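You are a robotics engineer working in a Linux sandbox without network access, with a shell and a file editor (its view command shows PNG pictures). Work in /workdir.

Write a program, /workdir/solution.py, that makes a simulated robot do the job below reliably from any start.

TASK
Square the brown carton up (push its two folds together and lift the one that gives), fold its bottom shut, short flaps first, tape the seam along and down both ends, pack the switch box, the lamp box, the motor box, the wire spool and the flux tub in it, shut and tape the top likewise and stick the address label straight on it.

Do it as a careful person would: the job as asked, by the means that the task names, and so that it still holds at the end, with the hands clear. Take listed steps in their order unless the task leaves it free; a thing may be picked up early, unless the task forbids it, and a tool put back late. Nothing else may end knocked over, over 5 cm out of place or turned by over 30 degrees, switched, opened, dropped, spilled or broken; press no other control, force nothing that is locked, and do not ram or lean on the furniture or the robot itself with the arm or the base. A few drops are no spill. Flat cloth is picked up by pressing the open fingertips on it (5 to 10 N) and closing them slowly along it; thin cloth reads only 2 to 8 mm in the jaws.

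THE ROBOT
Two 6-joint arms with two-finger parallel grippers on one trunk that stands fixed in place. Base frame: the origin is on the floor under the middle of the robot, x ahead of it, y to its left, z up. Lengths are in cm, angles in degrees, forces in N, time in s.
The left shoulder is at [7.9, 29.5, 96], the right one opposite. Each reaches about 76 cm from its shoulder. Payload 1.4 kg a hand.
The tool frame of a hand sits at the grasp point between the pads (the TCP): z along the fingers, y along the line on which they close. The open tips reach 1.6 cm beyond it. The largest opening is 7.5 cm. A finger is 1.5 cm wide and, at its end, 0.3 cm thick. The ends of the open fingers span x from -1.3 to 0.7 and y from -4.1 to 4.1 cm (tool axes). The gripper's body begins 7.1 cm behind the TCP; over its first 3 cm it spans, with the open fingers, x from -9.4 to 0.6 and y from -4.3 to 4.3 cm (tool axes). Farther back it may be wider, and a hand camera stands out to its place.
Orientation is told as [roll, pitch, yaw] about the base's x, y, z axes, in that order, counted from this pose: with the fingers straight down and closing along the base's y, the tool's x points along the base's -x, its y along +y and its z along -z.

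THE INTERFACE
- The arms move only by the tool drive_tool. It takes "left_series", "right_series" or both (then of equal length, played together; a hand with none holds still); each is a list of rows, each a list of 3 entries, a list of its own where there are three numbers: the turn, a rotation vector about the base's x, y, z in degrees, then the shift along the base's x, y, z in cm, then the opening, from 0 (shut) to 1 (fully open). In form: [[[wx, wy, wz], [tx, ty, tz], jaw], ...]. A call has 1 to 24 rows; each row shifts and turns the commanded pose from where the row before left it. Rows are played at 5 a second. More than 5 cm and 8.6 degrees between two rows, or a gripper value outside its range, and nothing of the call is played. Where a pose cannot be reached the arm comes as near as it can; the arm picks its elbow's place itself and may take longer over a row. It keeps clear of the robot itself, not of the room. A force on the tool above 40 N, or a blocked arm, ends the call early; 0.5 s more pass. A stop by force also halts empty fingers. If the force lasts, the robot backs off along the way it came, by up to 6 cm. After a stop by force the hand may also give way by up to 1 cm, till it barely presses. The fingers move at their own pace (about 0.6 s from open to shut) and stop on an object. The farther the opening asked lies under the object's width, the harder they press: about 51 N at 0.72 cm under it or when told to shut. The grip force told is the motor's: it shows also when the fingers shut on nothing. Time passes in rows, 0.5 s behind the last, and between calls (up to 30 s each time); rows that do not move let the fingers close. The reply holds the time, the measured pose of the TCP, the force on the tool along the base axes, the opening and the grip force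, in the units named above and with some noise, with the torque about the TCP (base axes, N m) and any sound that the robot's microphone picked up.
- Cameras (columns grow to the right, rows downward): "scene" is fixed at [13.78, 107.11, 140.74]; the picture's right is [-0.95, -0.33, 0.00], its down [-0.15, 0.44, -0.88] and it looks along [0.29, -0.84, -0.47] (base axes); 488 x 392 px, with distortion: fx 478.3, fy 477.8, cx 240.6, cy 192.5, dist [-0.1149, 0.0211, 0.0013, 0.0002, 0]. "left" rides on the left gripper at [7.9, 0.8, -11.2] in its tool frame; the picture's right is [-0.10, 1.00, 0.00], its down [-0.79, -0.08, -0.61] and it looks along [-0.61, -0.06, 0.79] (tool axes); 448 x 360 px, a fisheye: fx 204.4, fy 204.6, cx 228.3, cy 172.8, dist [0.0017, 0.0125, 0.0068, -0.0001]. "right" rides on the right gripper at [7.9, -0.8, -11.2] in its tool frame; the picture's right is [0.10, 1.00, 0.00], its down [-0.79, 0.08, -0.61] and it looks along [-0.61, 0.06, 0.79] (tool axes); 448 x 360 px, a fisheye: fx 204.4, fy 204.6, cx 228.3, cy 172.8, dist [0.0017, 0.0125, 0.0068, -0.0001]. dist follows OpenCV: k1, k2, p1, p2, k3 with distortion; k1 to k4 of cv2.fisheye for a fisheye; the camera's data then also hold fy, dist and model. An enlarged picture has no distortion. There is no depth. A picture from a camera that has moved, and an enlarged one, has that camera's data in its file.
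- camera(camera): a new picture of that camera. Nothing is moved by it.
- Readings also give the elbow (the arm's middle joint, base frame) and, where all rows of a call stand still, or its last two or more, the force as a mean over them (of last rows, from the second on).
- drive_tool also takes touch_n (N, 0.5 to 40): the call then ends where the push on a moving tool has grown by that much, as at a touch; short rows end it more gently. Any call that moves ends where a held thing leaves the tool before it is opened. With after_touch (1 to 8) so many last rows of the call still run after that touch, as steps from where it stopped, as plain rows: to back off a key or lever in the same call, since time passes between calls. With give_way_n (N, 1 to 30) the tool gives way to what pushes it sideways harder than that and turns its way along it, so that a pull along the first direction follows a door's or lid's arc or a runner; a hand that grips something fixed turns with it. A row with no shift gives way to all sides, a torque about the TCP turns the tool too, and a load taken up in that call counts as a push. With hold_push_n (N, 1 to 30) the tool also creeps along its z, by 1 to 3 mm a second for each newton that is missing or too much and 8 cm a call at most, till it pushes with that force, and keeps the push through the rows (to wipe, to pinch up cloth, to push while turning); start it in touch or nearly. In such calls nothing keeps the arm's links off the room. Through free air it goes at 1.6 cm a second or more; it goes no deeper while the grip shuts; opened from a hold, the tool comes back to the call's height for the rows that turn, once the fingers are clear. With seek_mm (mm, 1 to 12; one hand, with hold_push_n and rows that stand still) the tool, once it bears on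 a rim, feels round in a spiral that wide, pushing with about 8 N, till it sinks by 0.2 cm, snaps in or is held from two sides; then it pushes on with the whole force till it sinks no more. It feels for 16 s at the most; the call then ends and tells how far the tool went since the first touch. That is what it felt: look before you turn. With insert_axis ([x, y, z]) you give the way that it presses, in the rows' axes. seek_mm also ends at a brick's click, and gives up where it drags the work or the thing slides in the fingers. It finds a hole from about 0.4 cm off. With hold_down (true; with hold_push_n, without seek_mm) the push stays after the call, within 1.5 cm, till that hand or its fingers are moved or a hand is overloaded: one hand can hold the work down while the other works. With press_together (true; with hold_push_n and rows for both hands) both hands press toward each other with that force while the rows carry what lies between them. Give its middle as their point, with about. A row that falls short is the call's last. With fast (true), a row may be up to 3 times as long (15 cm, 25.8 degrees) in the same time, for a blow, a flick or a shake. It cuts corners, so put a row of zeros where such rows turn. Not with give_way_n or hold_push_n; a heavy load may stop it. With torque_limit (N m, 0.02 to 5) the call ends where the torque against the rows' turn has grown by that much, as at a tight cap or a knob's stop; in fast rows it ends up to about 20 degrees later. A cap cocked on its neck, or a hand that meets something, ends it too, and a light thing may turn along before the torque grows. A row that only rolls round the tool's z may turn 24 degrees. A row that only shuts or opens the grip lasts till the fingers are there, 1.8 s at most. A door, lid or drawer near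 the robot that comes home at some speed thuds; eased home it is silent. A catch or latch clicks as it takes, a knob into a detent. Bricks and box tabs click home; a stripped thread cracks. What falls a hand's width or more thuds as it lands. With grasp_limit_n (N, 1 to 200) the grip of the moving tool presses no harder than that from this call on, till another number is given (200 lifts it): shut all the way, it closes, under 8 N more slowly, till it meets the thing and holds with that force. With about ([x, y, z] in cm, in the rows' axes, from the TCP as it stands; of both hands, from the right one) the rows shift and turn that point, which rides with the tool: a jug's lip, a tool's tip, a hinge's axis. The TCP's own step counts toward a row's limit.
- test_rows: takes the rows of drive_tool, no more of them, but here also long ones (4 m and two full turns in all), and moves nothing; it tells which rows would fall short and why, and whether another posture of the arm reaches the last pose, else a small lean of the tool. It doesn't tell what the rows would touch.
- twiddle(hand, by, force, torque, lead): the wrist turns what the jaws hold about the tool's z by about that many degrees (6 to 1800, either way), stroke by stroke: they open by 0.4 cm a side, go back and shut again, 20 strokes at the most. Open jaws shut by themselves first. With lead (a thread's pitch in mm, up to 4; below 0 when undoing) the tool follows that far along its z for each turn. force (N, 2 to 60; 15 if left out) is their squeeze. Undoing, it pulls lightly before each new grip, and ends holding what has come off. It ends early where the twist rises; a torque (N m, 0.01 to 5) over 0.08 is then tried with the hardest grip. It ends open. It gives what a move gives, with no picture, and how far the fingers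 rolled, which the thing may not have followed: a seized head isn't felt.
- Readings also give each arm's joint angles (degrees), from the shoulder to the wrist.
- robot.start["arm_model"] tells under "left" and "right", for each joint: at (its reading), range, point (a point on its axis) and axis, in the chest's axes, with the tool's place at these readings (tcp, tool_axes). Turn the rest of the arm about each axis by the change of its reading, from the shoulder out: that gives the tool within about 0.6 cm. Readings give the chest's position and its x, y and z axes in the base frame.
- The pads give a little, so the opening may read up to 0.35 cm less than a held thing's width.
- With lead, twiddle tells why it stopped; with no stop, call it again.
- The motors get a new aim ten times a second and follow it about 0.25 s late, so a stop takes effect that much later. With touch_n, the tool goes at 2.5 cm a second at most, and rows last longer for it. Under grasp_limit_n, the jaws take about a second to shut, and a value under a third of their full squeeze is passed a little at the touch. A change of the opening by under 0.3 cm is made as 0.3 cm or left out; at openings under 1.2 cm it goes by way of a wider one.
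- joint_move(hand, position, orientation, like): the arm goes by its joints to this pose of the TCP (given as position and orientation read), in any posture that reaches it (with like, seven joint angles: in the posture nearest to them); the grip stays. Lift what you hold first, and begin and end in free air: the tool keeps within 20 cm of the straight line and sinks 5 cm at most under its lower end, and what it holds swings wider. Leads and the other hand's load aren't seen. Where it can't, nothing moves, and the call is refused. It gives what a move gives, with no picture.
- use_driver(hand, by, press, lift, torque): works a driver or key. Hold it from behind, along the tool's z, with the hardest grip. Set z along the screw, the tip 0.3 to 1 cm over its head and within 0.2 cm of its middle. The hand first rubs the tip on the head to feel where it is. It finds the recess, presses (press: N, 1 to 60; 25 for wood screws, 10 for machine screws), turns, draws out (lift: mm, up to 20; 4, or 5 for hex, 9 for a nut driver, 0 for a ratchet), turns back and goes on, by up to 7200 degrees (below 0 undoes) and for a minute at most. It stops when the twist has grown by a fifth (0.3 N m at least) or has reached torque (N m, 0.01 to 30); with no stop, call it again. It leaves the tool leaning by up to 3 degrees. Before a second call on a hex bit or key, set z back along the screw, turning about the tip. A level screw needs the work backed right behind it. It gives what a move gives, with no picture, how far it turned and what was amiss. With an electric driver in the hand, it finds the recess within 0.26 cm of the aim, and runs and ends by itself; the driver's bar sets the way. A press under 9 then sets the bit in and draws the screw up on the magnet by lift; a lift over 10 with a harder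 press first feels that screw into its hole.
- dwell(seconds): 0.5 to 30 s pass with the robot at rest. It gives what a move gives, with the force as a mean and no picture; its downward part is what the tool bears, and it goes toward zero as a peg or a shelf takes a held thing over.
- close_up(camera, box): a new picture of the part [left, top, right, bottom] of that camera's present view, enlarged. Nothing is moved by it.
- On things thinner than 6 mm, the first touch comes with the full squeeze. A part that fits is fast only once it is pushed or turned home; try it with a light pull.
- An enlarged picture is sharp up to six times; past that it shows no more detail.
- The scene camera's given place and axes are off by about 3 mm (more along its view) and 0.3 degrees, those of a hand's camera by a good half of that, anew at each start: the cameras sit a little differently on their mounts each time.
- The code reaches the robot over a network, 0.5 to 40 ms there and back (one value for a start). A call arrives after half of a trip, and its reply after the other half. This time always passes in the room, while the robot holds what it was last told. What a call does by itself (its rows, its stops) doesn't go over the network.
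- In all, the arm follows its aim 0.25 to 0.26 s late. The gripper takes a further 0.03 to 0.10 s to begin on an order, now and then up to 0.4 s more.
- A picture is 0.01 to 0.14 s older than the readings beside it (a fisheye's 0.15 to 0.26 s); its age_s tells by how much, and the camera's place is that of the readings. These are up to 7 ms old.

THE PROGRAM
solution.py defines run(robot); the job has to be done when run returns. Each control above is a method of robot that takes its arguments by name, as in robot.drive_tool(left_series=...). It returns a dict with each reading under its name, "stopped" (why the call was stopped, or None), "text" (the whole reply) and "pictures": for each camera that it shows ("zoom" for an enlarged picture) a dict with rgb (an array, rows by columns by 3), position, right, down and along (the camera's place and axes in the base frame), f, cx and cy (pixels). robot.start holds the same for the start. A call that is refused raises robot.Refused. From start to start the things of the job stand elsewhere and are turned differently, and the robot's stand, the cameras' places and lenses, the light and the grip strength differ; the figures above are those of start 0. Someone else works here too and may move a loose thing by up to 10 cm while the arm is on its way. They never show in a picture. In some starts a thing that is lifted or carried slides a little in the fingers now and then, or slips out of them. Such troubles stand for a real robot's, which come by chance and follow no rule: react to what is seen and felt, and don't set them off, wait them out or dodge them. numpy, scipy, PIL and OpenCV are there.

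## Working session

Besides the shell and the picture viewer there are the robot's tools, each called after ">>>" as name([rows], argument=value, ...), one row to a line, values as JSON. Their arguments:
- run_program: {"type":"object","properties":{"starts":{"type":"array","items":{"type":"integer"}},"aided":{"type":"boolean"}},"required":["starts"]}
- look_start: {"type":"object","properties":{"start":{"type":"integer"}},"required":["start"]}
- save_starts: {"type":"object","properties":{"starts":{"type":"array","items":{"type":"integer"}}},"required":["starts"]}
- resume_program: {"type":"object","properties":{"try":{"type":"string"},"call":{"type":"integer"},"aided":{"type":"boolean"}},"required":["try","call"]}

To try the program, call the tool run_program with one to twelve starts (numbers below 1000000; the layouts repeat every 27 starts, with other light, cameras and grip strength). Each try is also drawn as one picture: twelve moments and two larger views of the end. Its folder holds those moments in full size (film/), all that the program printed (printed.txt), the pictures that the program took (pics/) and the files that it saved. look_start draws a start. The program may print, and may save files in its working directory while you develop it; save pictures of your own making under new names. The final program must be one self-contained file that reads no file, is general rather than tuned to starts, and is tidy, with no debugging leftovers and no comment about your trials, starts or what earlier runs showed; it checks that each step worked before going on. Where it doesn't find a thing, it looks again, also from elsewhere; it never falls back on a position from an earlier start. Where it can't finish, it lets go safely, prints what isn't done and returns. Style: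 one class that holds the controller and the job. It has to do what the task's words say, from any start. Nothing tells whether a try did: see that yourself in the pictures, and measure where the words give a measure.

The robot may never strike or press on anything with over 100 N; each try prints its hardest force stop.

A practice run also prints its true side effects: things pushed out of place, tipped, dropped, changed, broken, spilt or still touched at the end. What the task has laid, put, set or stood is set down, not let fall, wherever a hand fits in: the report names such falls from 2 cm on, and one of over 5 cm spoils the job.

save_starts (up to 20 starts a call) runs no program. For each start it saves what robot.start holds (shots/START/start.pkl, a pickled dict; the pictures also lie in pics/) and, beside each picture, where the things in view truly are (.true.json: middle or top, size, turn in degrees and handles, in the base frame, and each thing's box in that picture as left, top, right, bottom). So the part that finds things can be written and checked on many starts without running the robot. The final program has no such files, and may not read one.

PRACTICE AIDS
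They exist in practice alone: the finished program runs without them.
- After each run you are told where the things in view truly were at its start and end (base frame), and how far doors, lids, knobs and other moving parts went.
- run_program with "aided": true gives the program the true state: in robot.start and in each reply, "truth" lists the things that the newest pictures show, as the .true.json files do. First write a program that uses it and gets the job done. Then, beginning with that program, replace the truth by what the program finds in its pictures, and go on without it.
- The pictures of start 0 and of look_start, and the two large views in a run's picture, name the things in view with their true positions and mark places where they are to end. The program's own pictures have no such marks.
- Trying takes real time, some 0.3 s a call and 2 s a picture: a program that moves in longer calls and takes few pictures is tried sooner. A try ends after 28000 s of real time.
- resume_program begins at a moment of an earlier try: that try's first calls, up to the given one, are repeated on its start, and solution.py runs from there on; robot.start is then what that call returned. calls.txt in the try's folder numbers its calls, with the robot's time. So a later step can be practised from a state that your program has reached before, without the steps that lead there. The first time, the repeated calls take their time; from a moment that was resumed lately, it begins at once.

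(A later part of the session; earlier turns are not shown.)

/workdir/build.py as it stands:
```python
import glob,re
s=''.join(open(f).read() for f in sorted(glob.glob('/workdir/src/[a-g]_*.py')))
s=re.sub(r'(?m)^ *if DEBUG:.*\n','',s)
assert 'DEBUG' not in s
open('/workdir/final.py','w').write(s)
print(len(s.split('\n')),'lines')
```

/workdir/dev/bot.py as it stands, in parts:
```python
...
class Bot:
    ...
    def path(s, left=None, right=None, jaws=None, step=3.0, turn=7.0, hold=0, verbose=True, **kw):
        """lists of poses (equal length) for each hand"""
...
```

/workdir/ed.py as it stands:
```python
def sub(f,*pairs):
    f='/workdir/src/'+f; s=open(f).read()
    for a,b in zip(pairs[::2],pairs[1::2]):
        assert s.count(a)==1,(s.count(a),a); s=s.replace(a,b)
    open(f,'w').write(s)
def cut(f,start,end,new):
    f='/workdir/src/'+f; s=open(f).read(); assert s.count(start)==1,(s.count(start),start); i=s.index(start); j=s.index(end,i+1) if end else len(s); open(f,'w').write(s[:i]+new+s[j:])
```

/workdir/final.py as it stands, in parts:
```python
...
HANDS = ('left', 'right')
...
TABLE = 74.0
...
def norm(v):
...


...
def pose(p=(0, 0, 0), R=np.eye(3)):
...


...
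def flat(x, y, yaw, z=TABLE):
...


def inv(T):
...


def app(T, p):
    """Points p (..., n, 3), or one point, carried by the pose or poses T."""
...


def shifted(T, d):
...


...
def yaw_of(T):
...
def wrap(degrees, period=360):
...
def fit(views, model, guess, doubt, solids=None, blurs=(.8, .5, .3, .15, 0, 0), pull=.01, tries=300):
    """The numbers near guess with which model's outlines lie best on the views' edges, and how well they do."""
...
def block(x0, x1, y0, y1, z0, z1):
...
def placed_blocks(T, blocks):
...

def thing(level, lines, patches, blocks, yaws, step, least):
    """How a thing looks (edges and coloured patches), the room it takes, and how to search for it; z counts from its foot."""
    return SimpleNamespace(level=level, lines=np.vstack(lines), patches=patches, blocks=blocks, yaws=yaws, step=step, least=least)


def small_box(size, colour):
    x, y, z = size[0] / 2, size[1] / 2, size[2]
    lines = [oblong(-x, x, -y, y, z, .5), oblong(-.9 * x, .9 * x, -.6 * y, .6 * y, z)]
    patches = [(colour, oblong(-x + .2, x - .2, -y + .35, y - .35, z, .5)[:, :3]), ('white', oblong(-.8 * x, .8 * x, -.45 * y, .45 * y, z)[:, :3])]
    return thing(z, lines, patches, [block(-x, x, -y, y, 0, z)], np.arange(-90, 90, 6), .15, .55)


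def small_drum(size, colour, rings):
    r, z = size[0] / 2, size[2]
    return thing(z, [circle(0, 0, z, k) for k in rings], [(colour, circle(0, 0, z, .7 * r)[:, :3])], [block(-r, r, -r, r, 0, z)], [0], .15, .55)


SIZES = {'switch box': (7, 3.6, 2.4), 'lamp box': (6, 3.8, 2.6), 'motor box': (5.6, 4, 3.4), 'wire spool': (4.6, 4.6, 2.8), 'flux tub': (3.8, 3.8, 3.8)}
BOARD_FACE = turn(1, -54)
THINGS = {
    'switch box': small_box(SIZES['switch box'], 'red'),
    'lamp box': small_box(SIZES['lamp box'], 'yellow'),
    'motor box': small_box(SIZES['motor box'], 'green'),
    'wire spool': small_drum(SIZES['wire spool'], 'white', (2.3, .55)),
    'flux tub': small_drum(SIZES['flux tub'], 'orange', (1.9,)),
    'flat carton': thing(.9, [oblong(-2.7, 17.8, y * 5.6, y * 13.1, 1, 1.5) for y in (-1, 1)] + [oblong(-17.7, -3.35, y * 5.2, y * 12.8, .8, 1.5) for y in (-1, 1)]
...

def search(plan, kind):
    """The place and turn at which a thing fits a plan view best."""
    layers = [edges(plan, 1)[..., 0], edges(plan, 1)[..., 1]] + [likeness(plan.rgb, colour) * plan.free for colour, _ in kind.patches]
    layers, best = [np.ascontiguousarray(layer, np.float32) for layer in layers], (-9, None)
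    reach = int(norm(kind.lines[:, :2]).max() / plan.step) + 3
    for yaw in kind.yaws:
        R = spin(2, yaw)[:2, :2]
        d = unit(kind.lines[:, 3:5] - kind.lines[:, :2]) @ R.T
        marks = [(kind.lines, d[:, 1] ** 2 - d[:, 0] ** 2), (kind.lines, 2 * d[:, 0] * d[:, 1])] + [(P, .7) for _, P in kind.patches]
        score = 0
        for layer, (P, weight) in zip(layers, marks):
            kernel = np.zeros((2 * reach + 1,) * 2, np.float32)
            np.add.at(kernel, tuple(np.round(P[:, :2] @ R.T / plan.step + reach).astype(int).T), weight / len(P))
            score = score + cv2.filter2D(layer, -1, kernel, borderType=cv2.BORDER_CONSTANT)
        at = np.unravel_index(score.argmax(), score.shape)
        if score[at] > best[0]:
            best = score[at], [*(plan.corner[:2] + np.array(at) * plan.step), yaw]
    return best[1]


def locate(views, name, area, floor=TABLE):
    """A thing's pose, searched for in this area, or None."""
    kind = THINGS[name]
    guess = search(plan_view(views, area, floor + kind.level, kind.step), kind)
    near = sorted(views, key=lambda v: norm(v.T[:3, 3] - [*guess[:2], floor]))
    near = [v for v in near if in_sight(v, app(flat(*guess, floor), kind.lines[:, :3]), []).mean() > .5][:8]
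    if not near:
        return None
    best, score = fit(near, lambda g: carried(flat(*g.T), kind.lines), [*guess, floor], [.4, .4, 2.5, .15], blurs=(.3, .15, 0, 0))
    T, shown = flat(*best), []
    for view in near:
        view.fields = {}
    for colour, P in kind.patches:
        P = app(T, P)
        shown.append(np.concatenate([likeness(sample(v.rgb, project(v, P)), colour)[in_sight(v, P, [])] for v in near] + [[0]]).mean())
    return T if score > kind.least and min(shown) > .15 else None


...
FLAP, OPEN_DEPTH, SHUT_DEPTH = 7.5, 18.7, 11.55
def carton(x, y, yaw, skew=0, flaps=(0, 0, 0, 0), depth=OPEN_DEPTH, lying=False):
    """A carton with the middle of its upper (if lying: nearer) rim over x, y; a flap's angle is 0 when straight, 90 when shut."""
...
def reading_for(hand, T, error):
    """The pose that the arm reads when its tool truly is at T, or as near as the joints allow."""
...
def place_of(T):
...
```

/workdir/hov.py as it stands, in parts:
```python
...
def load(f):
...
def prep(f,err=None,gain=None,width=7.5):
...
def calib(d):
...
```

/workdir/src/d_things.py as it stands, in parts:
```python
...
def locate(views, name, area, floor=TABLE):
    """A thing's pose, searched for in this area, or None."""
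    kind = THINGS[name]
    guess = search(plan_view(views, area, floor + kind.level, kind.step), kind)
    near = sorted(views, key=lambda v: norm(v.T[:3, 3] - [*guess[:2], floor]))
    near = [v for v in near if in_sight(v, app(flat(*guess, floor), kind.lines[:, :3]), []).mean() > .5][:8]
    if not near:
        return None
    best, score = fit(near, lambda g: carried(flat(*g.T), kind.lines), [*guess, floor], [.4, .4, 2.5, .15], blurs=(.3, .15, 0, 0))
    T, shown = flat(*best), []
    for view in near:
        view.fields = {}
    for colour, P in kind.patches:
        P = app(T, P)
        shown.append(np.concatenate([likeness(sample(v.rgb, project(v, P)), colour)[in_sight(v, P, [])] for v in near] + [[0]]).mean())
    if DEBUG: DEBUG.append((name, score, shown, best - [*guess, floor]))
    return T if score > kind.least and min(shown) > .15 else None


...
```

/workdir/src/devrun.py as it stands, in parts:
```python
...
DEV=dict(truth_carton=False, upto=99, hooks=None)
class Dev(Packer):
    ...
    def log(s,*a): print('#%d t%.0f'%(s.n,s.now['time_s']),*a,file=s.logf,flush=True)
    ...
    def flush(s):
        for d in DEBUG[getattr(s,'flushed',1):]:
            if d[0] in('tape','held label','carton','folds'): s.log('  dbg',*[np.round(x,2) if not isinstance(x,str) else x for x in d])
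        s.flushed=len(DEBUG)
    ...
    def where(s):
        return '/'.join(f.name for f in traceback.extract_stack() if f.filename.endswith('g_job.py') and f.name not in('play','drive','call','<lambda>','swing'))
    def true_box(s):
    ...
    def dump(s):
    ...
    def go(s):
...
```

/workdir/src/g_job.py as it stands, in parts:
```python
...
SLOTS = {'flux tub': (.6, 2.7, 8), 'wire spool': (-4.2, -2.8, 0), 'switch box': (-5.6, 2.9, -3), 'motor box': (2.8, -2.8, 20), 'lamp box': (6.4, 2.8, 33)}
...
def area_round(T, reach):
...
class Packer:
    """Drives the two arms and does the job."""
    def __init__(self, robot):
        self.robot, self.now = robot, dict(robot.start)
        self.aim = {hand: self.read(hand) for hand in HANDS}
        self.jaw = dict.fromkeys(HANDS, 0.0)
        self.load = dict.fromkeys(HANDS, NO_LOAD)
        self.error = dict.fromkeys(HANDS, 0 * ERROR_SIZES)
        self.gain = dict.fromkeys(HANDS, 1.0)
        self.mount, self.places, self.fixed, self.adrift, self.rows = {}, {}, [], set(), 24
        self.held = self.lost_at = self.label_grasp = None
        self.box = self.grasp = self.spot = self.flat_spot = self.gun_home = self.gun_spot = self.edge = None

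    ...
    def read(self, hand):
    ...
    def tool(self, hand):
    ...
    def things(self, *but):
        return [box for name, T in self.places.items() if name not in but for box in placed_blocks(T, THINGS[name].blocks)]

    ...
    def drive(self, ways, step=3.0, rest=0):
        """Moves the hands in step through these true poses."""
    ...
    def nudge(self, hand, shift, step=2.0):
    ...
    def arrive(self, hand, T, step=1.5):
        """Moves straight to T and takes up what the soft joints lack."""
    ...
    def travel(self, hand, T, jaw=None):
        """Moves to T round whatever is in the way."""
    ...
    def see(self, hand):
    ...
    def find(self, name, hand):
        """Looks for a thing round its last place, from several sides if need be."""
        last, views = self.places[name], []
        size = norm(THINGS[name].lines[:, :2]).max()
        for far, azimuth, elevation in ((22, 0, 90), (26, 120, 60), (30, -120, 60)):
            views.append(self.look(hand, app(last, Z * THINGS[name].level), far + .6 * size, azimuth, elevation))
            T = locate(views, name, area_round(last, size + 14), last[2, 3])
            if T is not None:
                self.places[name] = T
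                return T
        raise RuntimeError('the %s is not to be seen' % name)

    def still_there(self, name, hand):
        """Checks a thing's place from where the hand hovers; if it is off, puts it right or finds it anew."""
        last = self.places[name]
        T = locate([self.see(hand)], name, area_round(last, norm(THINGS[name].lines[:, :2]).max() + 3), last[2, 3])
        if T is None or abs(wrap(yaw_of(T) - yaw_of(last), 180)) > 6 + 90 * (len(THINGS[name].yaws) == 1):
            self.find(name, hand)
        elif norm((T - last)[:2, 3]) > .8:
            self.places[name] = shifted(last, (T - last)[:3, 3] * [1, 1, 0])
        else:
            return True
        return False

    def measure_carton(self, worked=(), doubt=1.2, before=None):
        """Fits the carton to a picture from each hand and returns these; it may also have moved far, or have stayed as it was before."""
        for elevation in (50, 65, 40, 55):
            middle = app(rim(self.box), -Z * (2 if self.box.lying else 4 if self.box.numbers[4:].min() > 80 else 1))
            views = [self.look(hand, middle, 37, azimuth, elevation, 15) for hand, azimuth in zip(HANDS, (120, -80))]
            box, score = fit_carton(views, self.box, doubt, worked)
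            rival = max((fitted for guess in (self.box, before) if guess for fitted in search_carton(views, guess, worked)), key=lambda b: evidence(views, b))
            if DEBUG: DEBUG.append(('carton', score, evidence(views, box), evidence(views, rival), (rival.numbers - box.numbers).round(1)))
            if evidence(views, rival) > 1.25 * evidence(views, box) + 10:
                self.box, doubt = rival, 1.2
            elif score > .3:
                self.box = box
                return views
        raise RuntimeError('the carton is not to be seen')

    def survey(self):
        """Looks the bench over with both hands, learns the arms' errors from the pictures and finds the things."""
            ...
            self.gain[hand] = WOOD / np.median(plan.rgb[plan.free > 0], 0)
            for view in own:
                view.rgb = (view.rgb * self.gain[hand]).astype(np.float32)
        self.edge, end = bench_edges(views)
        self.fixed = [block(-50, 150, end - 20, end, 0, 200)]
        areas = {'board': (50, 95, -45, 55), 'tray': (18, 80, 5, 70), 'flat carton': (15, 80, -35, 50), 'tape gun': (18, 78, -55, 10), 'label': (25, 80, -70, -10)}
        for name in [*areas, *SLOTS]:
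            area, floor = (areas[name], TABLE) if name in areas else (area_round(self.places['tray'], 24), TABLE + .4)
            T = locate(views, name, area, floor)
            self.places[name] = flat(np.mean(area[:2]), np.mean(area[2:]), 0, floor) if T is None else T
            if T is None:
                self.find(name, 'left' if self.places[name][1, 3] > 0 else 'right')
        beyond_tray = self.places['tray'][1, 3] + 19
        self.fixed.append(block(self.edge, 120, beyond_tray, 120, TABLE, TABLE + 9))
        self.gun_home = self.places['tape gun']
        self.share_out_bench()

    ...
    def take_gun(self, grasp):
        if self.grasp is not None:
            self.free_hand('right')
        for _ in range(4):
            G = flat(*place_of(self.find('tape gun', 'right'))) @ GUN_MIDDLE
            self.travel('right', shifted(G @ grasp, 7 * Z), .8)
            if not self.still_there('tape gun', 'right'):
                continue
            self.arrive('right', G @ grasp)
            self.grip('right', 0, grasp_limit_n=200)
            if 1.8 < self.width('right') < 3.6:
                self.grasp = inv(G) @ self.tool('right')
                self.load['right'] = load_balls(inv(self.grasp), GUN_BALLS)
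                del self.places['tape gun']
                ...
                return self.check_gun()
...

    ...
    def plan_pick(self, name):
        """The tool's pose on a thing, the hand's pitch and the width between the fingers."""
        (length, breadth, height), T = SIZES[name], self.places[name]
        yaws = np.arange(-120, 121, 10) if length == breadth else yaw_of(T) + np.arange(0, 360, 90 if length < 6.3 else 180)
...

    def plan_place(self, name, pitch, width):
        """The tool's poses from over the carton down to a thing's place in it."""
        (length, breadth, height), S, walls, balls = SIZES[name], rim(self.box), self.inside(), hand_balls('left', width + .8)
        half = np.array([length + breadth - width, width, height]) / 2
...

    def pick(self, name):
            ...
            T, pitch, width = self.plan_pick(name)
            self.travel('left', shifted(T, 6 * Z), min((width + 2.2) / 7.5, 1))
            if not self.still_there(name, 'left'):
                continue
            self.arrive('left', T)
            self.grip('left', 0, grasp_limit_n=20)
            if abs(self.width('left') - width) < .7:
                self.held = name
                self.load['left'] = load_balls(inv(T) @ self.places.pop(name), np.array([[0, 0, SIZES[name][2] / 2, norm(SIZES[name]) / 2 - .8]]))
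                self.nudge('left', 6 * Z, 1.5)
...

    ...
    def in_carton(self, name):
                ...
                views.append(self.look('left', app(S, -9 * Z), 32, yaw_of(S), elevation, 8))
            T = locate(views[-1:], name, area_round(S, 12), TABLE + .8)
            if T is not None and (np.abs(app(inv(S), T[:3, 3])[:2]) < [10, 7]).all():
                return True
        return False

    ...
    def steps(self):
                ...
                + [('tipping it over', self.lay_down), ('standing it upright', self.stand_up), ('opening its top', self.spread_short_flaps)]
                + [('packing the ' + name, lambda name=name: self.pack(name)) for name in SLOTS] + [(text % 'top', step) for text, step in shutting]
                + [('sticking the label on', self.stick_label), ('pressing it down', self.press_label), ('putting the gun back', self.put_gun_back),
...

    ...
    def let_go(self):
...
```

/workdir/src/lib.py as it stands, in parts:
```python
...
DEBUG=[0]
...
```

```bash
cd /workdir && export OMP_NUM_THREADS=1 OPENBLAS_NUM_THREADS=1 && cp -r src src_bak13 && cp final.py final_v131.py && python - <<'E'
from ed import *
sub('d_things.py',
"def thing(level, lines, patches, blocks, yaws, step, least):","def thing(level, lines, patches, blocks, yaws, step, least, size=None):",
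"yaws=yaws, step=step, least=least)","yaws=yaws, step=step, least=least, size=size)",
"np.arange(-90, 90, 6), .15, .55)","np.arange(-90, 90, 6), .15, .55, size)",
"[block(-r, r, -r, r, 0, z)], [0], .15, .55)","[block(-r, r, -r, r, 0, z)], [0], .15, .55, size)",
"""SIZES = {'switch box': (7, 3.6, 2.4), 'lamp box': (6, 3.8, 2.6), 'motor box': (5.6, 4, 3.4), 'wire spool': (4.6, 4.6, 2.8), 'flux tub': (3.8, 3.8, 3.8)}
""","""BOXES = {'switch box': ((7, 3.6, 2.4), 'red'), 'lamp box': ((6, 3.8, 2.6), 'yellow'), 'motor box': ((5.6, 4, 3.4), 'green')}
""",
"""    'switch box': small_box(SIZES['switch box'], 'red'),
    'lamp box': small_box(SIZES['lamp box'], 'yellow'),
    'motor box': small_box(SIZES['motor box'], 'green'),
""","""    **{name: small_box(size, colour) for name, (size, colour) in BOXES.items()},
""","SIZES['wire spool']","(4.6, 4.6, 2.8)","SIZES['flux tub']","(3.8, 3.8, 3.8)",
"def search(plan, kind):",'''def kinds_of(name):
    """How a thing looks upright and, if it is a small box, lying on its side."""
    if name not in BOXES:
        return [THINGS[name]]
    (length, breadth, height), colour = BOXES[name]
    return [THINGS[name], small_box((length, height, breadth), colour)]


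def search(plan, kind):''',
"def locate(views, name, area, floor=TABLE):","def locate(views, kind, area, floor=TABLE):","    kind = THINGS[name]\n","")
sub('g_job.py',
"        self.mount, self.places, self.fixed,","        self.kinds = dict(THINGS)\n        self.mount, self.places, self.fixed,",
"placed_blocks(T, THINGS[name].blocks)]","placed_blocks(T, self.kinds[name].blocks)]",
"""            T = locate(views, name, area_round(last, size + 14), last[2, 3])
            if T is not None:
                self.places[name] = T
                return T
""","""            for kind in kinds_of(name)[:len(views)]:
                T = locate(views, kind, area_round(last, size + 14), last[2, 3])
                if T is not None:
                    self.places[name], self.kinds[name] = T, kind
                    return T
""",
"T = locate(views, name, area, floor)","T = locate(views, THINGS[name], area, floor)",
"T = SIZES[name], self.places[name]","T = self.kinds[name].size, self.places[name]",
"balls = SIZES[name], rim","balls = self.kinds[name].size, rim",
"""            self.travel('left', shifted(T, 6 * Z), min((width + 2.2) / 7.5, 1))
            if not self.still_there(name, 'left'):
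                continue
            self.arrive('left', T)
""","""            self.travel('left', shifted(T, 6 * Z), min((width + 2.2) / 7.5, 1))
            if not (self.still_there(name, 'left') and self.come_down(name, 'left', T, attempt)):
                continue
""",
"""        for _ in range(4):
            T, pitch, width = self.plan_pick(name)""","""        for attempt in range(4):
            T, pitch, width = self.plan_pick(name)""",
"""                self.held = name
""","""                self.held, size = name, self.kinds[name].size
""","SIZES[name][2] / 2, norm(SIZES[name]) / 2","size[2] / 2, norm(size) / 2",
"""        for _ in range(4):
            G = flat(*place_of(self.find('tape gun', 'right')))""","""        for attempt in range(4):
            G = flat(*place_of(self.find('tape gun', 'right')))""",
"""            if not self.still_there('tape gun', 'right'):
                continue
            self.arrive('right', G @ grasp)
""","""            if not (self.still_there('tape gun', 'right') and self.come_down('tape gun', 'right', G @ grasp, attempt)):
                continue
""",
"""            T = locate(views[-1:], name, area_round(S, 12), TABLE + .8)
            if T is not None and (np.abs(app(inv(S), T[:3, 3])[:2]) < [10, 7]).all():
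                return True
""","""            for kind in kinds_of(name):
                T = locate(views[-1:], kind, area_round(S, 12), TABLE + .8)
                if T is not None and (np.abs(app(inv(S), T[:3, 3])[:2]) < [10, 7]).all():
                    return True
""")
cut('g_job.py',"    def still_there(self","    def measure_carton(self",'''    def glance(self, name, hand):
        """A thing's pose near its last place as the hand sees it from where it is, or None."""
        last, kind = self.places[name], self.kinds[name]
        return locate([self.see(hand)], kind, area_round(last, norm(kind.lines[:, :2]).max() + 3), last[2, 3])

    def still_there(self, name, hand):
        """Checks a thing's place from where the hand hovers; if it is off, puts it right or finds it anew."""
        last, T = self.places[name], self.glance(name, hand)
        if T is None or abs(wrap(yaw_of(T) - yaw_of(last), 180)) > 6 + 90 * (len(THINGS[name].yaws) == 1):
            self.find(name, hand)
        elif norm((T - last)[:2, 3]) > .8:
            self.places[name] = shifted(last, (T - last)[:3, 3] * [1, 1, 0])
        else:
            return True
        return False

    def come_down(self, name, hand, T, attempt):
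        """Lowers the open fingers round a thing; if they land on something or it has moved, they rise again and it is found anew."""
        self.drive({hand: T}, 1.5, 2)
        high, seen = (self.tool(hand) - T)[2, 3], self.glance(name, hand)
        DEBUG.append(('down', high, -1 if seen is None else norm((seen - self.places[name])[:2, 3])))
        if high < .8 + .2 * attempt and (seen is None or norm((seen - self.places[name])[:2, 3]) < 1.5 + attempt):
            self.arrive(hand, T)
            return True
        self.nudge(hand, 6 * Z)
        self.find(name, hand)
        return False

''')
s=open('src/devrun.py').read().replace("('tape','held label','carton','folds')","('tape','held label','carton','folds','down')"); open('src/devrun.py','w').write(s)
E
grep -n "SIZES" src/*.py | grep -v ERROR_SIZES | cut -c1-120; grep -n "DEBUG" src/d_things.py; python - <<'E'
from hov import *
import re
d='runs/131_start40520'; err,gain,F=calib(d); pickle.dump((err,gain),open('cal40520.pkl','wb')); last=flat(44.5,30.5,-87,TABLE+.4)
V=[prep(d+'/pics/%d_left.json'%n,err,gain,2.6) for n in (466,468,470)]
def show(tag,views,name,r=18,last=last):
    for k,kind in enumerate(kinds_of(name)):
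        n=len(DEBUG); T=locate(views,kind,area_round(last,r),TABLE+.4); print(tag,name,k,None if T is None else np.round([*T[:3,3],yaw_of(T)],2),np.round(DEBUG[-1][1],2) if len(DEBUG)>n else '')
for n in (1,2,3): show(n,V[:n],'switch box')
for name in ('lamp box','motor box'): show(2,V[:2],name)
show('down',[prep(glob.glob('runs/132*/pics/444_left.json')[0],err,gain,5.64)],'switch box',7)
E
```

```text
src/lib.py:29:    return flat(*t['centre'][:2],t['yaw']+90*(name=='label'),t['foot_top_z'][0] if name in SIZES else 74)
116:    if DEBUG: DEBUG.append((name, score, shown, best - [*guess, floor]))Traceback (most recent call last):
  File "<stdin>", line 8, in <module>
  File "<stdin>", line 7, in show
  File "/workdir/src/d_things.py", line 116, in locate
    if DEBUG: DEBUG.append((name, score, shown, best - [*guess, floor]))
                            ^^^^
NameError: name 'name' is not defined
```

```bash
cd /workdir && export OMP_NUM_THREADS=1 OPENBLAS_NUM_THREADS=1 && python - <<'E'
from ed import *
sub('d_things.py',"DEBUG.append((name, score","DEBUG.append(('thing', score")
sub('g_job.py',"        DEBUG.append(('down'","        if DEBUG: DEBUG.append(('down'")
sub('lib.py',"name in SIZES","name in SLOTS")
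E
python - <<'E'
from hov import *
d='runs/131_start40520'; err,gain=pickle.load(open('cal40520.pkl','rb')); last=flat(44.5,30.5,-87,TABLE+.4)
V=[prep(d+'/pics/%d_left.json'%n,err,gain,2.6) for n in (466,468,470)]
def show(tag,views,name,r=18,last=last):
    for k,kind in enumerate(kinds_of(name)):
        n=len(DEBUG); T=locate(views,kind,area_round(last,r),TABLE+.4); print(tag,name,k,None if T is None else np.round([*T[:3,3],yaw_of(T)],2),(np.round(DEBUG[-1][1],2),np.round(DEBUG[-1][2],2)) if len(DEBUG)>n else '')
for n in (1,2,3): show(n,V[:n],'switch box')
for name in ('lamp box','motor box'): show(2,V[:2],name)
show('down',[prep(glob.glob('runs/132*/pics/444_left.json')[0],err,gain,5.64)],'switch box',7)
E
```

```text
1 switch box 0 None (np.float64(0.96), array([0.02, 0.54]))
1 switch box 1 [41.74 34.37 74.44 77.37] (np.float64(1.31), array([0.77, 0.62]))
2 switch box 0 None (np.float64(0.9), array([0.02, 0.61]))
2 switch box 1 [41.73 34.41 74.31 77.49] (np.float64(1.31), array([0.74, 0.53]))
3 switch box 0 None (np.float64(0.85), array([0.02, 0.65]))
3 switch box 1 [41.74 34.39 74.36 77.47] (np.float64(1.18), array([0.69, 0.66]))
2 lamp box 0 [52.85 34.4  74.22  1.94] (np.float64(1.25), array([0.6 , 0.79]))
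2 lamp box 1 [52.05 34.4  74.36  2.2 ] (np.float64(0.83), array([0.37, 0.42]))
2 motor box 0 [52.37 26.8  74.24 -2.04] (np.float64(1.18), array([0.7 , 0.83]))
2 motor box 1 [52.14 26.7  74.23 -2.38] (np.float64(0.74), array([0.53, 0.65]))
down switch box 0 [ 39.87  34.15  74.25 -85.49] (np.float64(1.4), array([0.76, 0.91]))
down switch box 1 [ 40.17  35.1   74.82 -85.63] (np.float64(0.95), array([0.38, 0.57]))
```

```bash
cd /workdir && export OMP_NUM_THREADS=1 OPENBLAS_NUM_THREADS=1 && python - <<'E'
from ed import *
sub('d_things.py','''def locate(views, kind, area, floor=TABLE):
    """A thing's pose, searched for in this area, or None."""''','''def match(views, kind, area, floor):
    """How well a thing fits in this area (0 if it is not there), and its pose."""''',
"""    if not near:
        return None
    best, score = fit(near""","""    if not near:
        return 0, None
    best, score = fit(near""",
"    return T if score > kind.least and min(shown) > .15 else None\n",'''    return score * (score > kind.least and min(shown) > .15), T


def locate(views, kinds, area, floor=TABLE):
    """A thing's pose and which of these kinds it shows, in doubt the first; or twice None."""
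    scores, poses = zip(*(match(views, kind, area, floor) for kind in kinds))
    best = np.argmax(scores * .85 ** np.arange(len(kinds)))
    return (poses[best], kinds[best]) if scores[best] else (None, None)
''')
sub('g_job.py',"""            for kind in kinds_of(name)[:len(views)]:
                T = locate(views, kind, area_round(last, size + 14), last[2, 3])
                if T is not None:
                    self.places[name], self.kinds[name] = T, kind
                    return T
""","""            T, kind = locate(views, kinds_of(name), area_round(last, size + 14), last[2, 3])
            if T is not None:
                self.places[name], self.kinds[name] = T, kind
                return T
""",
"locate([self.see(hand)], kind, area_round(last, norm(kind.lines[:, :2]).max() + 3), last[2, 3])","locate([self.see(hand)], [kind], area_round(last, norm(kind.lines[:, :2]).max() + 3), last[2, 3])[0]",
"T = locate(views, THINGS[name], area, floor)","T = locate(views, [THINGS[name]], area, floor)[0]",
"""            for kind in kinds_of(name):
                T = locate(views[-1:], kind, area_round(S, 12), TABLE + .8)
                if T is not None and (np.abs(app(inv(S), T[:3, 3])[:2]) < [10, 7]).all():
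                    return True
""","""            T = locate(views[-1:], kinds_of(name), area_round(S, 12), TABLE + .8)[0]
            if T is not None and (np.abs(app(inv(S), T[:3, 3])[:2]) < [10, 7]).all():
                return True
""")
E
cat > mk.py <<'E'
from hov import *
d='runs/131_start40520'; F=[f for f in sorted(glob.glob(d+'/pics/*.json')) if not f.split('/')[-1].startswith('000')]
class S(Packer):
    def __init__(s):
        r={}
        for h in HANDS: r[h+'_position']=[30,0,100]; r[h+'_orientation']=[0,0,0]
        Packer.__init__(s,SimpleNamespace(start=r)); s.F=iter(F); s.mount=MOUNT
    def swing(s,*a): pass
    def see(s,h): return prep(next(s.F),width=0)
s=S(); s.survey(); print({k:place_of(v).round(1) for k,v in s.places.items()},s.spot)
for k in ('flat carton','flux tub','wire spool'): del s.places[k]
s.places['tape gun']=s.gun_spot
s.box=carton(42.65,.65,-34,2.6,(-39,-40,1,1),depth=SHUT_DEPTH)
pickle.dump({k:v for k,v in s.__dict__.items() if k in('error','gain','mount','places','fixed','box','spot','flat_spot','gun_home','gun_spot','edge')},open('st40520.pkl','wb'))
E
python mk.py; cat > solution.py <<'E'
import sys; sys.path.insert(0,'/workdir/src')
from devrun import *
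def run(robot):
    t=robot.start['time_s']; robot.start['time_s']=0; s=Dev(robot); s.now['time_s']=t
    s.__dict__.update(pickle.load(open('/workdir/st40520.pkl','rb'))); s.stage=12; s.jaw['left']=5.8/7.5
    if t<800:
        T=s.plan_pick('switch box')[0]; s.aim['left']=reading_for('left',T,s.error['left']); s.log('come_down',s.come_down('switch box','left',T,0))
    else: s.jaw['left']=0; s.let_go(); s.measure_carton((L,R,N,F),2)
    DEV['upto']=13 if t<800 else 15; s.go()
E
```

```text
{'board': array([68.2, -3.1,  7.5]), 'tray': array([ 44.8,  30.5, -89.7]), 'flat carton': array([ 41.6,  -1.8, -92.1]), 'tape gun': array([ 46.1, -26.9,  11.6]), 'label': array([ 43.8, -45.9, -22.5]), 'flux tub': array([36.9, 26.5,  0.8]), 'wire spool': array([36.7, 34.5,  1.1]), 'switch box': array([ 44.2,  30.4, -86.5]), 'motor box': array([52.2, 26.7, -4. ]), 'lamp box': array([52.7, 34.3,  1.6])} [ 43.   0. -35.]
```

>>> resume_program(try="runs/131_start40520", call=395, aided=true)

```text
start 40520: the program ran to its end; ended at 834 s after 23 calls; force stops 0; side effects: none; picture: runs/133_start40520/film.png
truly, at the start (base frame, cm): brown carton middle [42.2, 5.7, 74.2], turned -92.0 degrees; switch box middle [44.5, 30.5, 75.6], turned -87.0 degrees; brown carton inside top [37.2, 5.9, 81.8], turned -92.0 degrees; lamp box middle [53.0, 34.3, 75.7], turned 2.0 degrees; motor box middle [52.5, 26.7, 76.1], turned -3.0 degrees; wire spool middle [37.0, 34.5, 75.8], turned 90.0 degrees; flux tub middle [37.2, 26.5, 76.3], turned -90.0 degrees; address label middle [43.7, -45.9, 81.5], turned -112.0 degrees; brown carton back bottom flap middle [32.2, -8.9, 75.1], turned to 0.0 degrees (shut 90.0, open 0.0); brown carton front bottom flap middle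 [32.8, 6.1, 74.2], turned to 0.0 degrees (shut 90.0, open 0.0); brown carton back wall middle [41.6, -9.3, 75.1], turned to 178.0 degrees (shut 90.0, open 0.0); brown carton left bottom flap middle [33.3, 9.1, 74.8], turned to 0.0 degrees (shut 90.0, open 0.0); order tray middle [45.0, 30.5, 74.6], turned -90.0 degrees; brown carton left wall middle [42.3, 8.7, 74.8], turned to 2.0 degrees (shut 90.0, open 0.0); brown carton back top flap middle [51.0, -9.6, 75.1], turned to 0.0 degrees (shut 90.0, open 0.0); brown carton left top flap middle [51.3, 8.4, 74.8], turned to 0.0 degrees (shut 90.0, open 0.0)
truly, at the end (base frame, cm): brown carton middle [46.7, 7.2, 79.7], turned -34.0 degrees; switch box middle [39.8, 6.5, 75.9], turned -38.0 degrees; brown carton inside top [42.4, 0.8, 74.8], turned -34.0 degrees; lamp box middle [53.0, 34.3, 75.7], turned 2.0 degrees; motor box middle [52.5, 26.7, 76.1], turned -3.0 degrees; wire spool middle [37.8, 0.9, 76.1], turned 167.0 degrees; flux tub middle [44.8, 3.0, 76.3], turned -33.0 degrees; address label middle [43.7, -45.9, 81.5], turned -112.0 degrees; brown carton left top flap middle [31.7, 7.9, 87.9], turned to -39.3 degrees (shut 90.0, open 0.0); brown carton front top flap middle [46.7, 7.1, 89.1], turned to 0.8 degrees (shut 90.0, open 0.0); brown carton back top flap middle [38.6, -5.8, 89.1], turned to 1.0 degrees (shut 90.0, open 0.0); brown carton left wall middle [33.8, 6.7, 79.7], turned to 87.4 degrees (shut 90.0, open 0.0); brown carton back wall middle [38.6, -5.9, 79.7], turned to 92.6 degrees (shut 90.0, open 0.0); brown carton right top flap middle [53.6, -6.6, 87.8], turned to -39.8 degrees (shut 90.0, open 0.0); brown carton left bottom flap middle [37.0, 4.7, 74.6], turned to 89.9 degrees (shut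 90.0, open 0.0); brown carton front bottom flap middle [44.5, 4.0, 74.2], turned to 90.2 degrees (shut 90.0, open 0.0)
truly, parts that move: brown carton back bottom flap turns from 90 (shut) to 0 (open) degrees: 0 at the start, 0 to 0 on the way, 0 at the end; brown carton front bottom flap turns from 90 (shut) to 0 (open) degrees: 0 at the start, 0 to 90.2 on the way, 90.2 at the end; brown carton back wall turns from 90 (shut) to 0 (open) degrees: 178 at the start, 92.6 to 178 on the way, 92.6 at the end; brown carton left bottom flap turns from 90 (shut) to 0 (open) degrees: 0 at the start, 0 to 89.9 on the way, 89.9 at the end; brown carton left wall turns from 90 (shut) to 0 (open) degrees: 2 at the start, 2 to 87.4 on the way, 87.4 at the end; brown carton back top flap turns from 90 (shut) to 0 (open) degrees: 0 at the start, 0 to 1 on the way, 1 at the end; brown carton left top flap turns from 90 (shut) to 0 (open) degrees: 0 at the start, -39.3 to 0 on the way, -39.3 at the end; brown carton front top flap turns from 90 (shut) to 0 (open) degrees: 0.8 at the start, 0.8 to 0.8 on the way, 0.8 at the end
done
```

```bash
cd /workdir; cut -c1-200 runs/133*/log.txt
```

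```text
#2 t800   dbg down 1.23 5.71
#5 t803   found switch box [ 39.8  34.1 -85. ] off [-0.  -0.2  0.1] 1.0 0.73
#5 t803 come_down False
#5 t803 == 12 packing the switch box real 9 cpu 2
#8 t808   found switch box [ 39.8  34.3 -85.2] off [-0.2 -0.2  0.1] 0.8 0.70
#12 t813   dbg down 0.13 0.13
#23 t834   in carton switch box True 1 0.71 [0.06 0.39] (array([-5.6,  3.3, -9.6]), 0)
#23 t834 == done real 57 cpu 4
```

>>> resume_program(try="runs/131_start40520", call=398, aided=true)

```text
start 40520: the program ran to its end; ended at 950 s after 68 calls; force stops 1, the hardest at 40 N; side effects: none; picture: runs/134_start40520/film.png
truly, at the start (base frame, cm): brown carton middle [42.2, 5.7, 74.2], turned -92.0 degrees; switch box middle [44.5, 30.5, 75.6], turned -87.0 degrees; brown carton inside top [37.2, 5.9, 81.8], turned -92.0 degrees; lamp box middle [53.0, 34.3, 75.7], turned 2.0 degrees; motor box middle [52.5, 26.7, 76.1], turned -3.0 degrees; wire spool middle [37.0, 34.5, 75.8], turned 90.0 degrees; flux tub middle [37.2, 26.5, 76.3], turned -90.0 degrees; address label middle [43.7, -45.9, 81.5], turned -112.0 degrees; brown carton back bottom flap middle [32.2, -8.9, 75.1], turned to 0.0 degrees (shut 90.0, open 0.0); brown carton front bottom flap middle [32.8, 6.1, 74.2], turned to 0.0 degrees (shut 90.0, open 0.0); brown carton back wall middle [41.6, -9.3, 75.1], turned to 178.0 degrees (shut 90.0, open 0.0); brown carton left bottom flap middle [33.3, 9.1, 74.8], turned to 0.0 degrees (shut 90.0, open 0.0); order tray middle [45.0, 30.5, 74.6], turned -90.0 degrees; brown carton left wall middle [42.3, 8.7, 74.8], turned to 2.0 degrees (shut 90.0, open 0.0); brown carton back top flap middle [51.0, -9.6, 75.1], turned to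 0.0 degrees (shut 90.0, open 0.0); brown carton left top flap middle [51.3, 8.4, 74.8], turned to 0.0 degrees (shut 90.0, open 0.0)
truly, at the end (base frame, cm): brown carton middle [46.7, 7.2, 79.7], turned -34.0 degrees; switch box middle [39.5, 6.3, 76.5], turned 146.0 degrees; brown carton inside top [42.4, 0.8, 74.8], turned -34.0 degrees; lamp box middle [49.6, -0.5, 76.0], turned -31.0 degrees; motor box middle [43.3, -2.9, 76.4], turned -35.0 degrees; wire spool middle [37.8, 0.9, 76.1], turned 167.0 degrees; flux tub middle [44.8, 3.0, 76.3], turned -33.0 degrees; address label middle [43.7, -45.9, 81.5], turned -112.0 degrees; brown carton front top flap middle [46.7, 7.1, 89.1], turned to 0.8 degrees (shut 90.0, open 0.0); brown carton back top flap middle [38.6, -5.8, 89.1], turned to 1.0 degrees (shut 90.0, open 0.0); brown carton right top flap middle [53.6, -6.6, 87.8], turned to -39.8 degrees (shut 90.0, open 0.0); brown carton right wall middle [51.5, -5.4, 79.7], turned to 87.4 degrees (shut 90.0, open 0.0); brown carton left top flap middle [31.7, 7.9, 87.9], turned to -39.3 degrees (shut 90.0, open 0.0); brown carton back wall middle [38.6, -5.9, 79.7], turned to 92.6 degrees (shut 90.0, open 0.0); brown carton left wall middle [33.8, 6.7, 79.7], turned to 87.4 degrees (shut 90.0, open 0.0); brown carton right bottom flap middle [48.2, -3.3, 74.6], turned to 89.9 degrees (shut 90.0, open 0.0)
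truly, parts that move: brown carton back bottom flap turns from 90 (shut) to 0 (open) degrees: 0 at the start, 0 to 90 on the way, 90 at the end; brown carton front bottom flap turns from 90 (shut) to 0 (open) degrees: 0 at the start, 0 to 90.2 on the way, 90.2 at the end; brown carton back wall turns from 90 (shut) to 0 (open) degrees: 178 at the start, 92.6 to 178 on the way, 92.6 at the end; brown carton left bottom flap turns from 90 (shut) to 0 (open) degrees: 0 at the start, 0 to 89.9 on the way, 89.9 at the end; brown carton left wall turns from 90 (shut) to 0 (open) degrees: 2 at the start, 2 to 87.4 on the way, 87.4 at the end; brown carton back top flap turns from 90 (shut) to 0 (open) degrees: 0 at the start, 0 to 1 on the way, 1 at the end; brown carton left top flap turns from 90 (shut) to 0 (open) degrees: 0 at the start, -39.3 to 0 on the way, -39.3 at the end; brown carton front top flap turns from 90 (shut) to 0 (open) degrees: 0.8 at the start, 0.8 to 0.8 on the way, 0.8 at the end
done
```

```bash
cd /workdir; cut -c1-200 runs/134*/log.txt; export OMP_NUM_THREADS=1 OPENBLAS_NUM_THREADS=1; python build.py && python unused.py && cp final.py solution.py; diff final_v131.py final.py | grep '^>' | cut -c1-190
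```

```text
#0 t804 TROUBLE NoneType: None | 
#2 t806   ! settle let_go/free_hand/settle None
#6 t811   ! settle let_go/free_hand/settle None
#15 t830   carton [ 43   1 -34  -3 -39 -40   1   1]  off [ 0.  -0.   1.2  5.1] [ 0 -1 -2  2] sc 0.77 ev 211/213
#15 t830 == 12 packing the switch box real 41 cpu 9
#19 t849   found switch box [41.7 34.5 77.1] off [ 0.  -0.2 -0. ] 0.1 1.27
#23 t855   dbg down 0.27 0.09
#33 t876   in carton switch box True 1 0.86 [0.51 0.2 ] (array([-5.8,  3. , -9. ]), 90)
#33 t876 == 13 packing the motor box real 128 cpu 12
#36 t882   found motor box [52.3 26.9 -2.6] off [-0.2  0.1 -0.2] 0.4 0.94
#40 t891   dbg down 0.37 0.17
#50 t911   in carton motor box True 1 1.02 [0.27 0.57] (array([ 2.4, -2.6, -9.1]), 6)
#50 t911 == 14 packing the lamp box real 190 cpu 17
#53 t918   found lamp box [52.8 34.4  2. ] off [-0.2  0.2 -0.2] 0.0 0.81
#57 t927   dbg down 0.26 -1
#68 t950   in carton lamp box True 1 0.64 [0.15 0.5 ] (array([ 6.4,  2.8, -9.5]), 0)
#68 t950 == done real 252 cpu 21
1946 lines
unused run
unused attrs ['fields']
undefined []
classes ['Packer'] longest 173
[]
> def thing(level, lines, patches, blocks, yaws, step, least, size=None):
>     return SimpleNamespace(level=level, lines=np.vstack(lines), patches=patches, blocks=blocks, yaws=yaws, step=step, least=least, size=size)
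>     return thing(z, lines, patches, [block(-x, x, -y, y, 0, z)], np.arange(-90, 90, 6), .15, .55, size)
>     return thing(z, [circle(0, 0, z, k) for k in rings], [(colour, circle(0, 0, z, .7 * r)[:, :3])], [block(-r, r, -r, r, 0, z)], [0], .15, .55, size)
> BOXES = {'switch box': ((7, 3.6, 2.4), 'red'), 'lamp box': ((6, 3.8, 2.6), 'yellow'), 'motor box': ((5.6, 4, 3.4), 'green')}
>     **{name: small_box(size, colour) for name, (size, colour) in BOXES.items()},
>     'wire spool': small_drum((4.6, 4.6, 2.8), 'white', (2.3, .55)),
>     'flux tub': small_drum((3.8, 3.8, 3.8), 'orange', (1.9,)),
> def kinds_of(name):
>     """How a thing looks upright and, if it is a small box, lying on its side."""
>     if name not in BOXES:
>         return [THINGS[name]]
>     (length, breadth, height), colour = BOXES[name]
>     return [THINGS[name], small_box((length, height, breadth), colour)]
> 
> 
> def match(views, kind, area, floor):
>     """How well a thing fits in this area (0 if it is not there), and its pose."""
>         return 0, None
>     return score * (score > kind.least and min(shown) > .15), T
> 
> 
> def locate(views, kinds, area, floor=TABLE):
>     """A thing's pose and which of these kinds it shows, in doubt the first; or twice None."""
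>     scores, poses = zip(*(match(views, kind, area, floor) for kind in kinds))
>     best = np.argmax(scores * .85 ** np.arange(len(kinds)))
>     return (poses[best], kinds[best]) if scores[best] else (None, None)
>         self.kinds = dict(THINGS)
>         return [box for name, T in self.places.items() if name not in but for box in placed_blocks(T, self.kinds[name].blocks)]
>             T, kind = locate(views, kinds_of(name), area_round(last, size + 14), last[2, 3])
>                 self.places[name], self.kinds[name] = T, kind
>     def glance(self, name, hand):
>         """A thing's pose near its last place as the hand sees it from where it is, or None."""
>         last, kind = self.places[name], self.kinds[name]
>         return locate([self.see(hand)], [kind], area_round(last, norm(kind.lines[:, :2]).max() + 3), last[2, 3])[0]
> 
>         last, T = self.places[name], self.glance(name, hand)
>     def come_down(self, name, hand, T, attempt):
>         """Lowers the open fingers round a thing; if they land on something or it has moved, they rise again and it is found anew."""
>         self.drive({hand: T}, 1.5, 2)
>         high, seen = (self.tool(hand) - T)[2, 3], self.glance(name, hand)
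>         if high < .8 + .2 * attempt and (seen is None or norm((seen - self.places[name])[:2, 3]) < 1.5 + attempt):
>             self.arrive(hand, T)
>             return True
>         self.nudge(hand, 6 * Z)
>         self.find(name, hand)
>         return False
> 
>             T = locate(views, [THINGS[name]], area, floor)[0]
>         for attempt in range(4):
>             if not (self.still_there('tape gun', 'right') and self.come_down('tape gun', 'right', G @ grasp, attempt)):
>         (length, breadth, height), T = self.kinds[name].size, self.places[name]
>         (length, breadth, height), S, walls, balls = self.kinds[name].size, rim(self.box), self.inside(), hand_balls('left', width + .8)
>         for attempt in range(4):
>             if not (self.still_there(name, 'left') and self.come_down(name, 'left', T, attempt)):
>                 self.held, size = name, self.kinds[name].size
>                 self.load['left'] = load_balls(inv(T) @ self.places.pop(name), np.array([[0, 0, size[2] / 2, norm(size) / 2 - .8]]))
>             T = locate(views[-1:], kinds_of(name), area_round(S, 12), TABLE + .8)[0]
```

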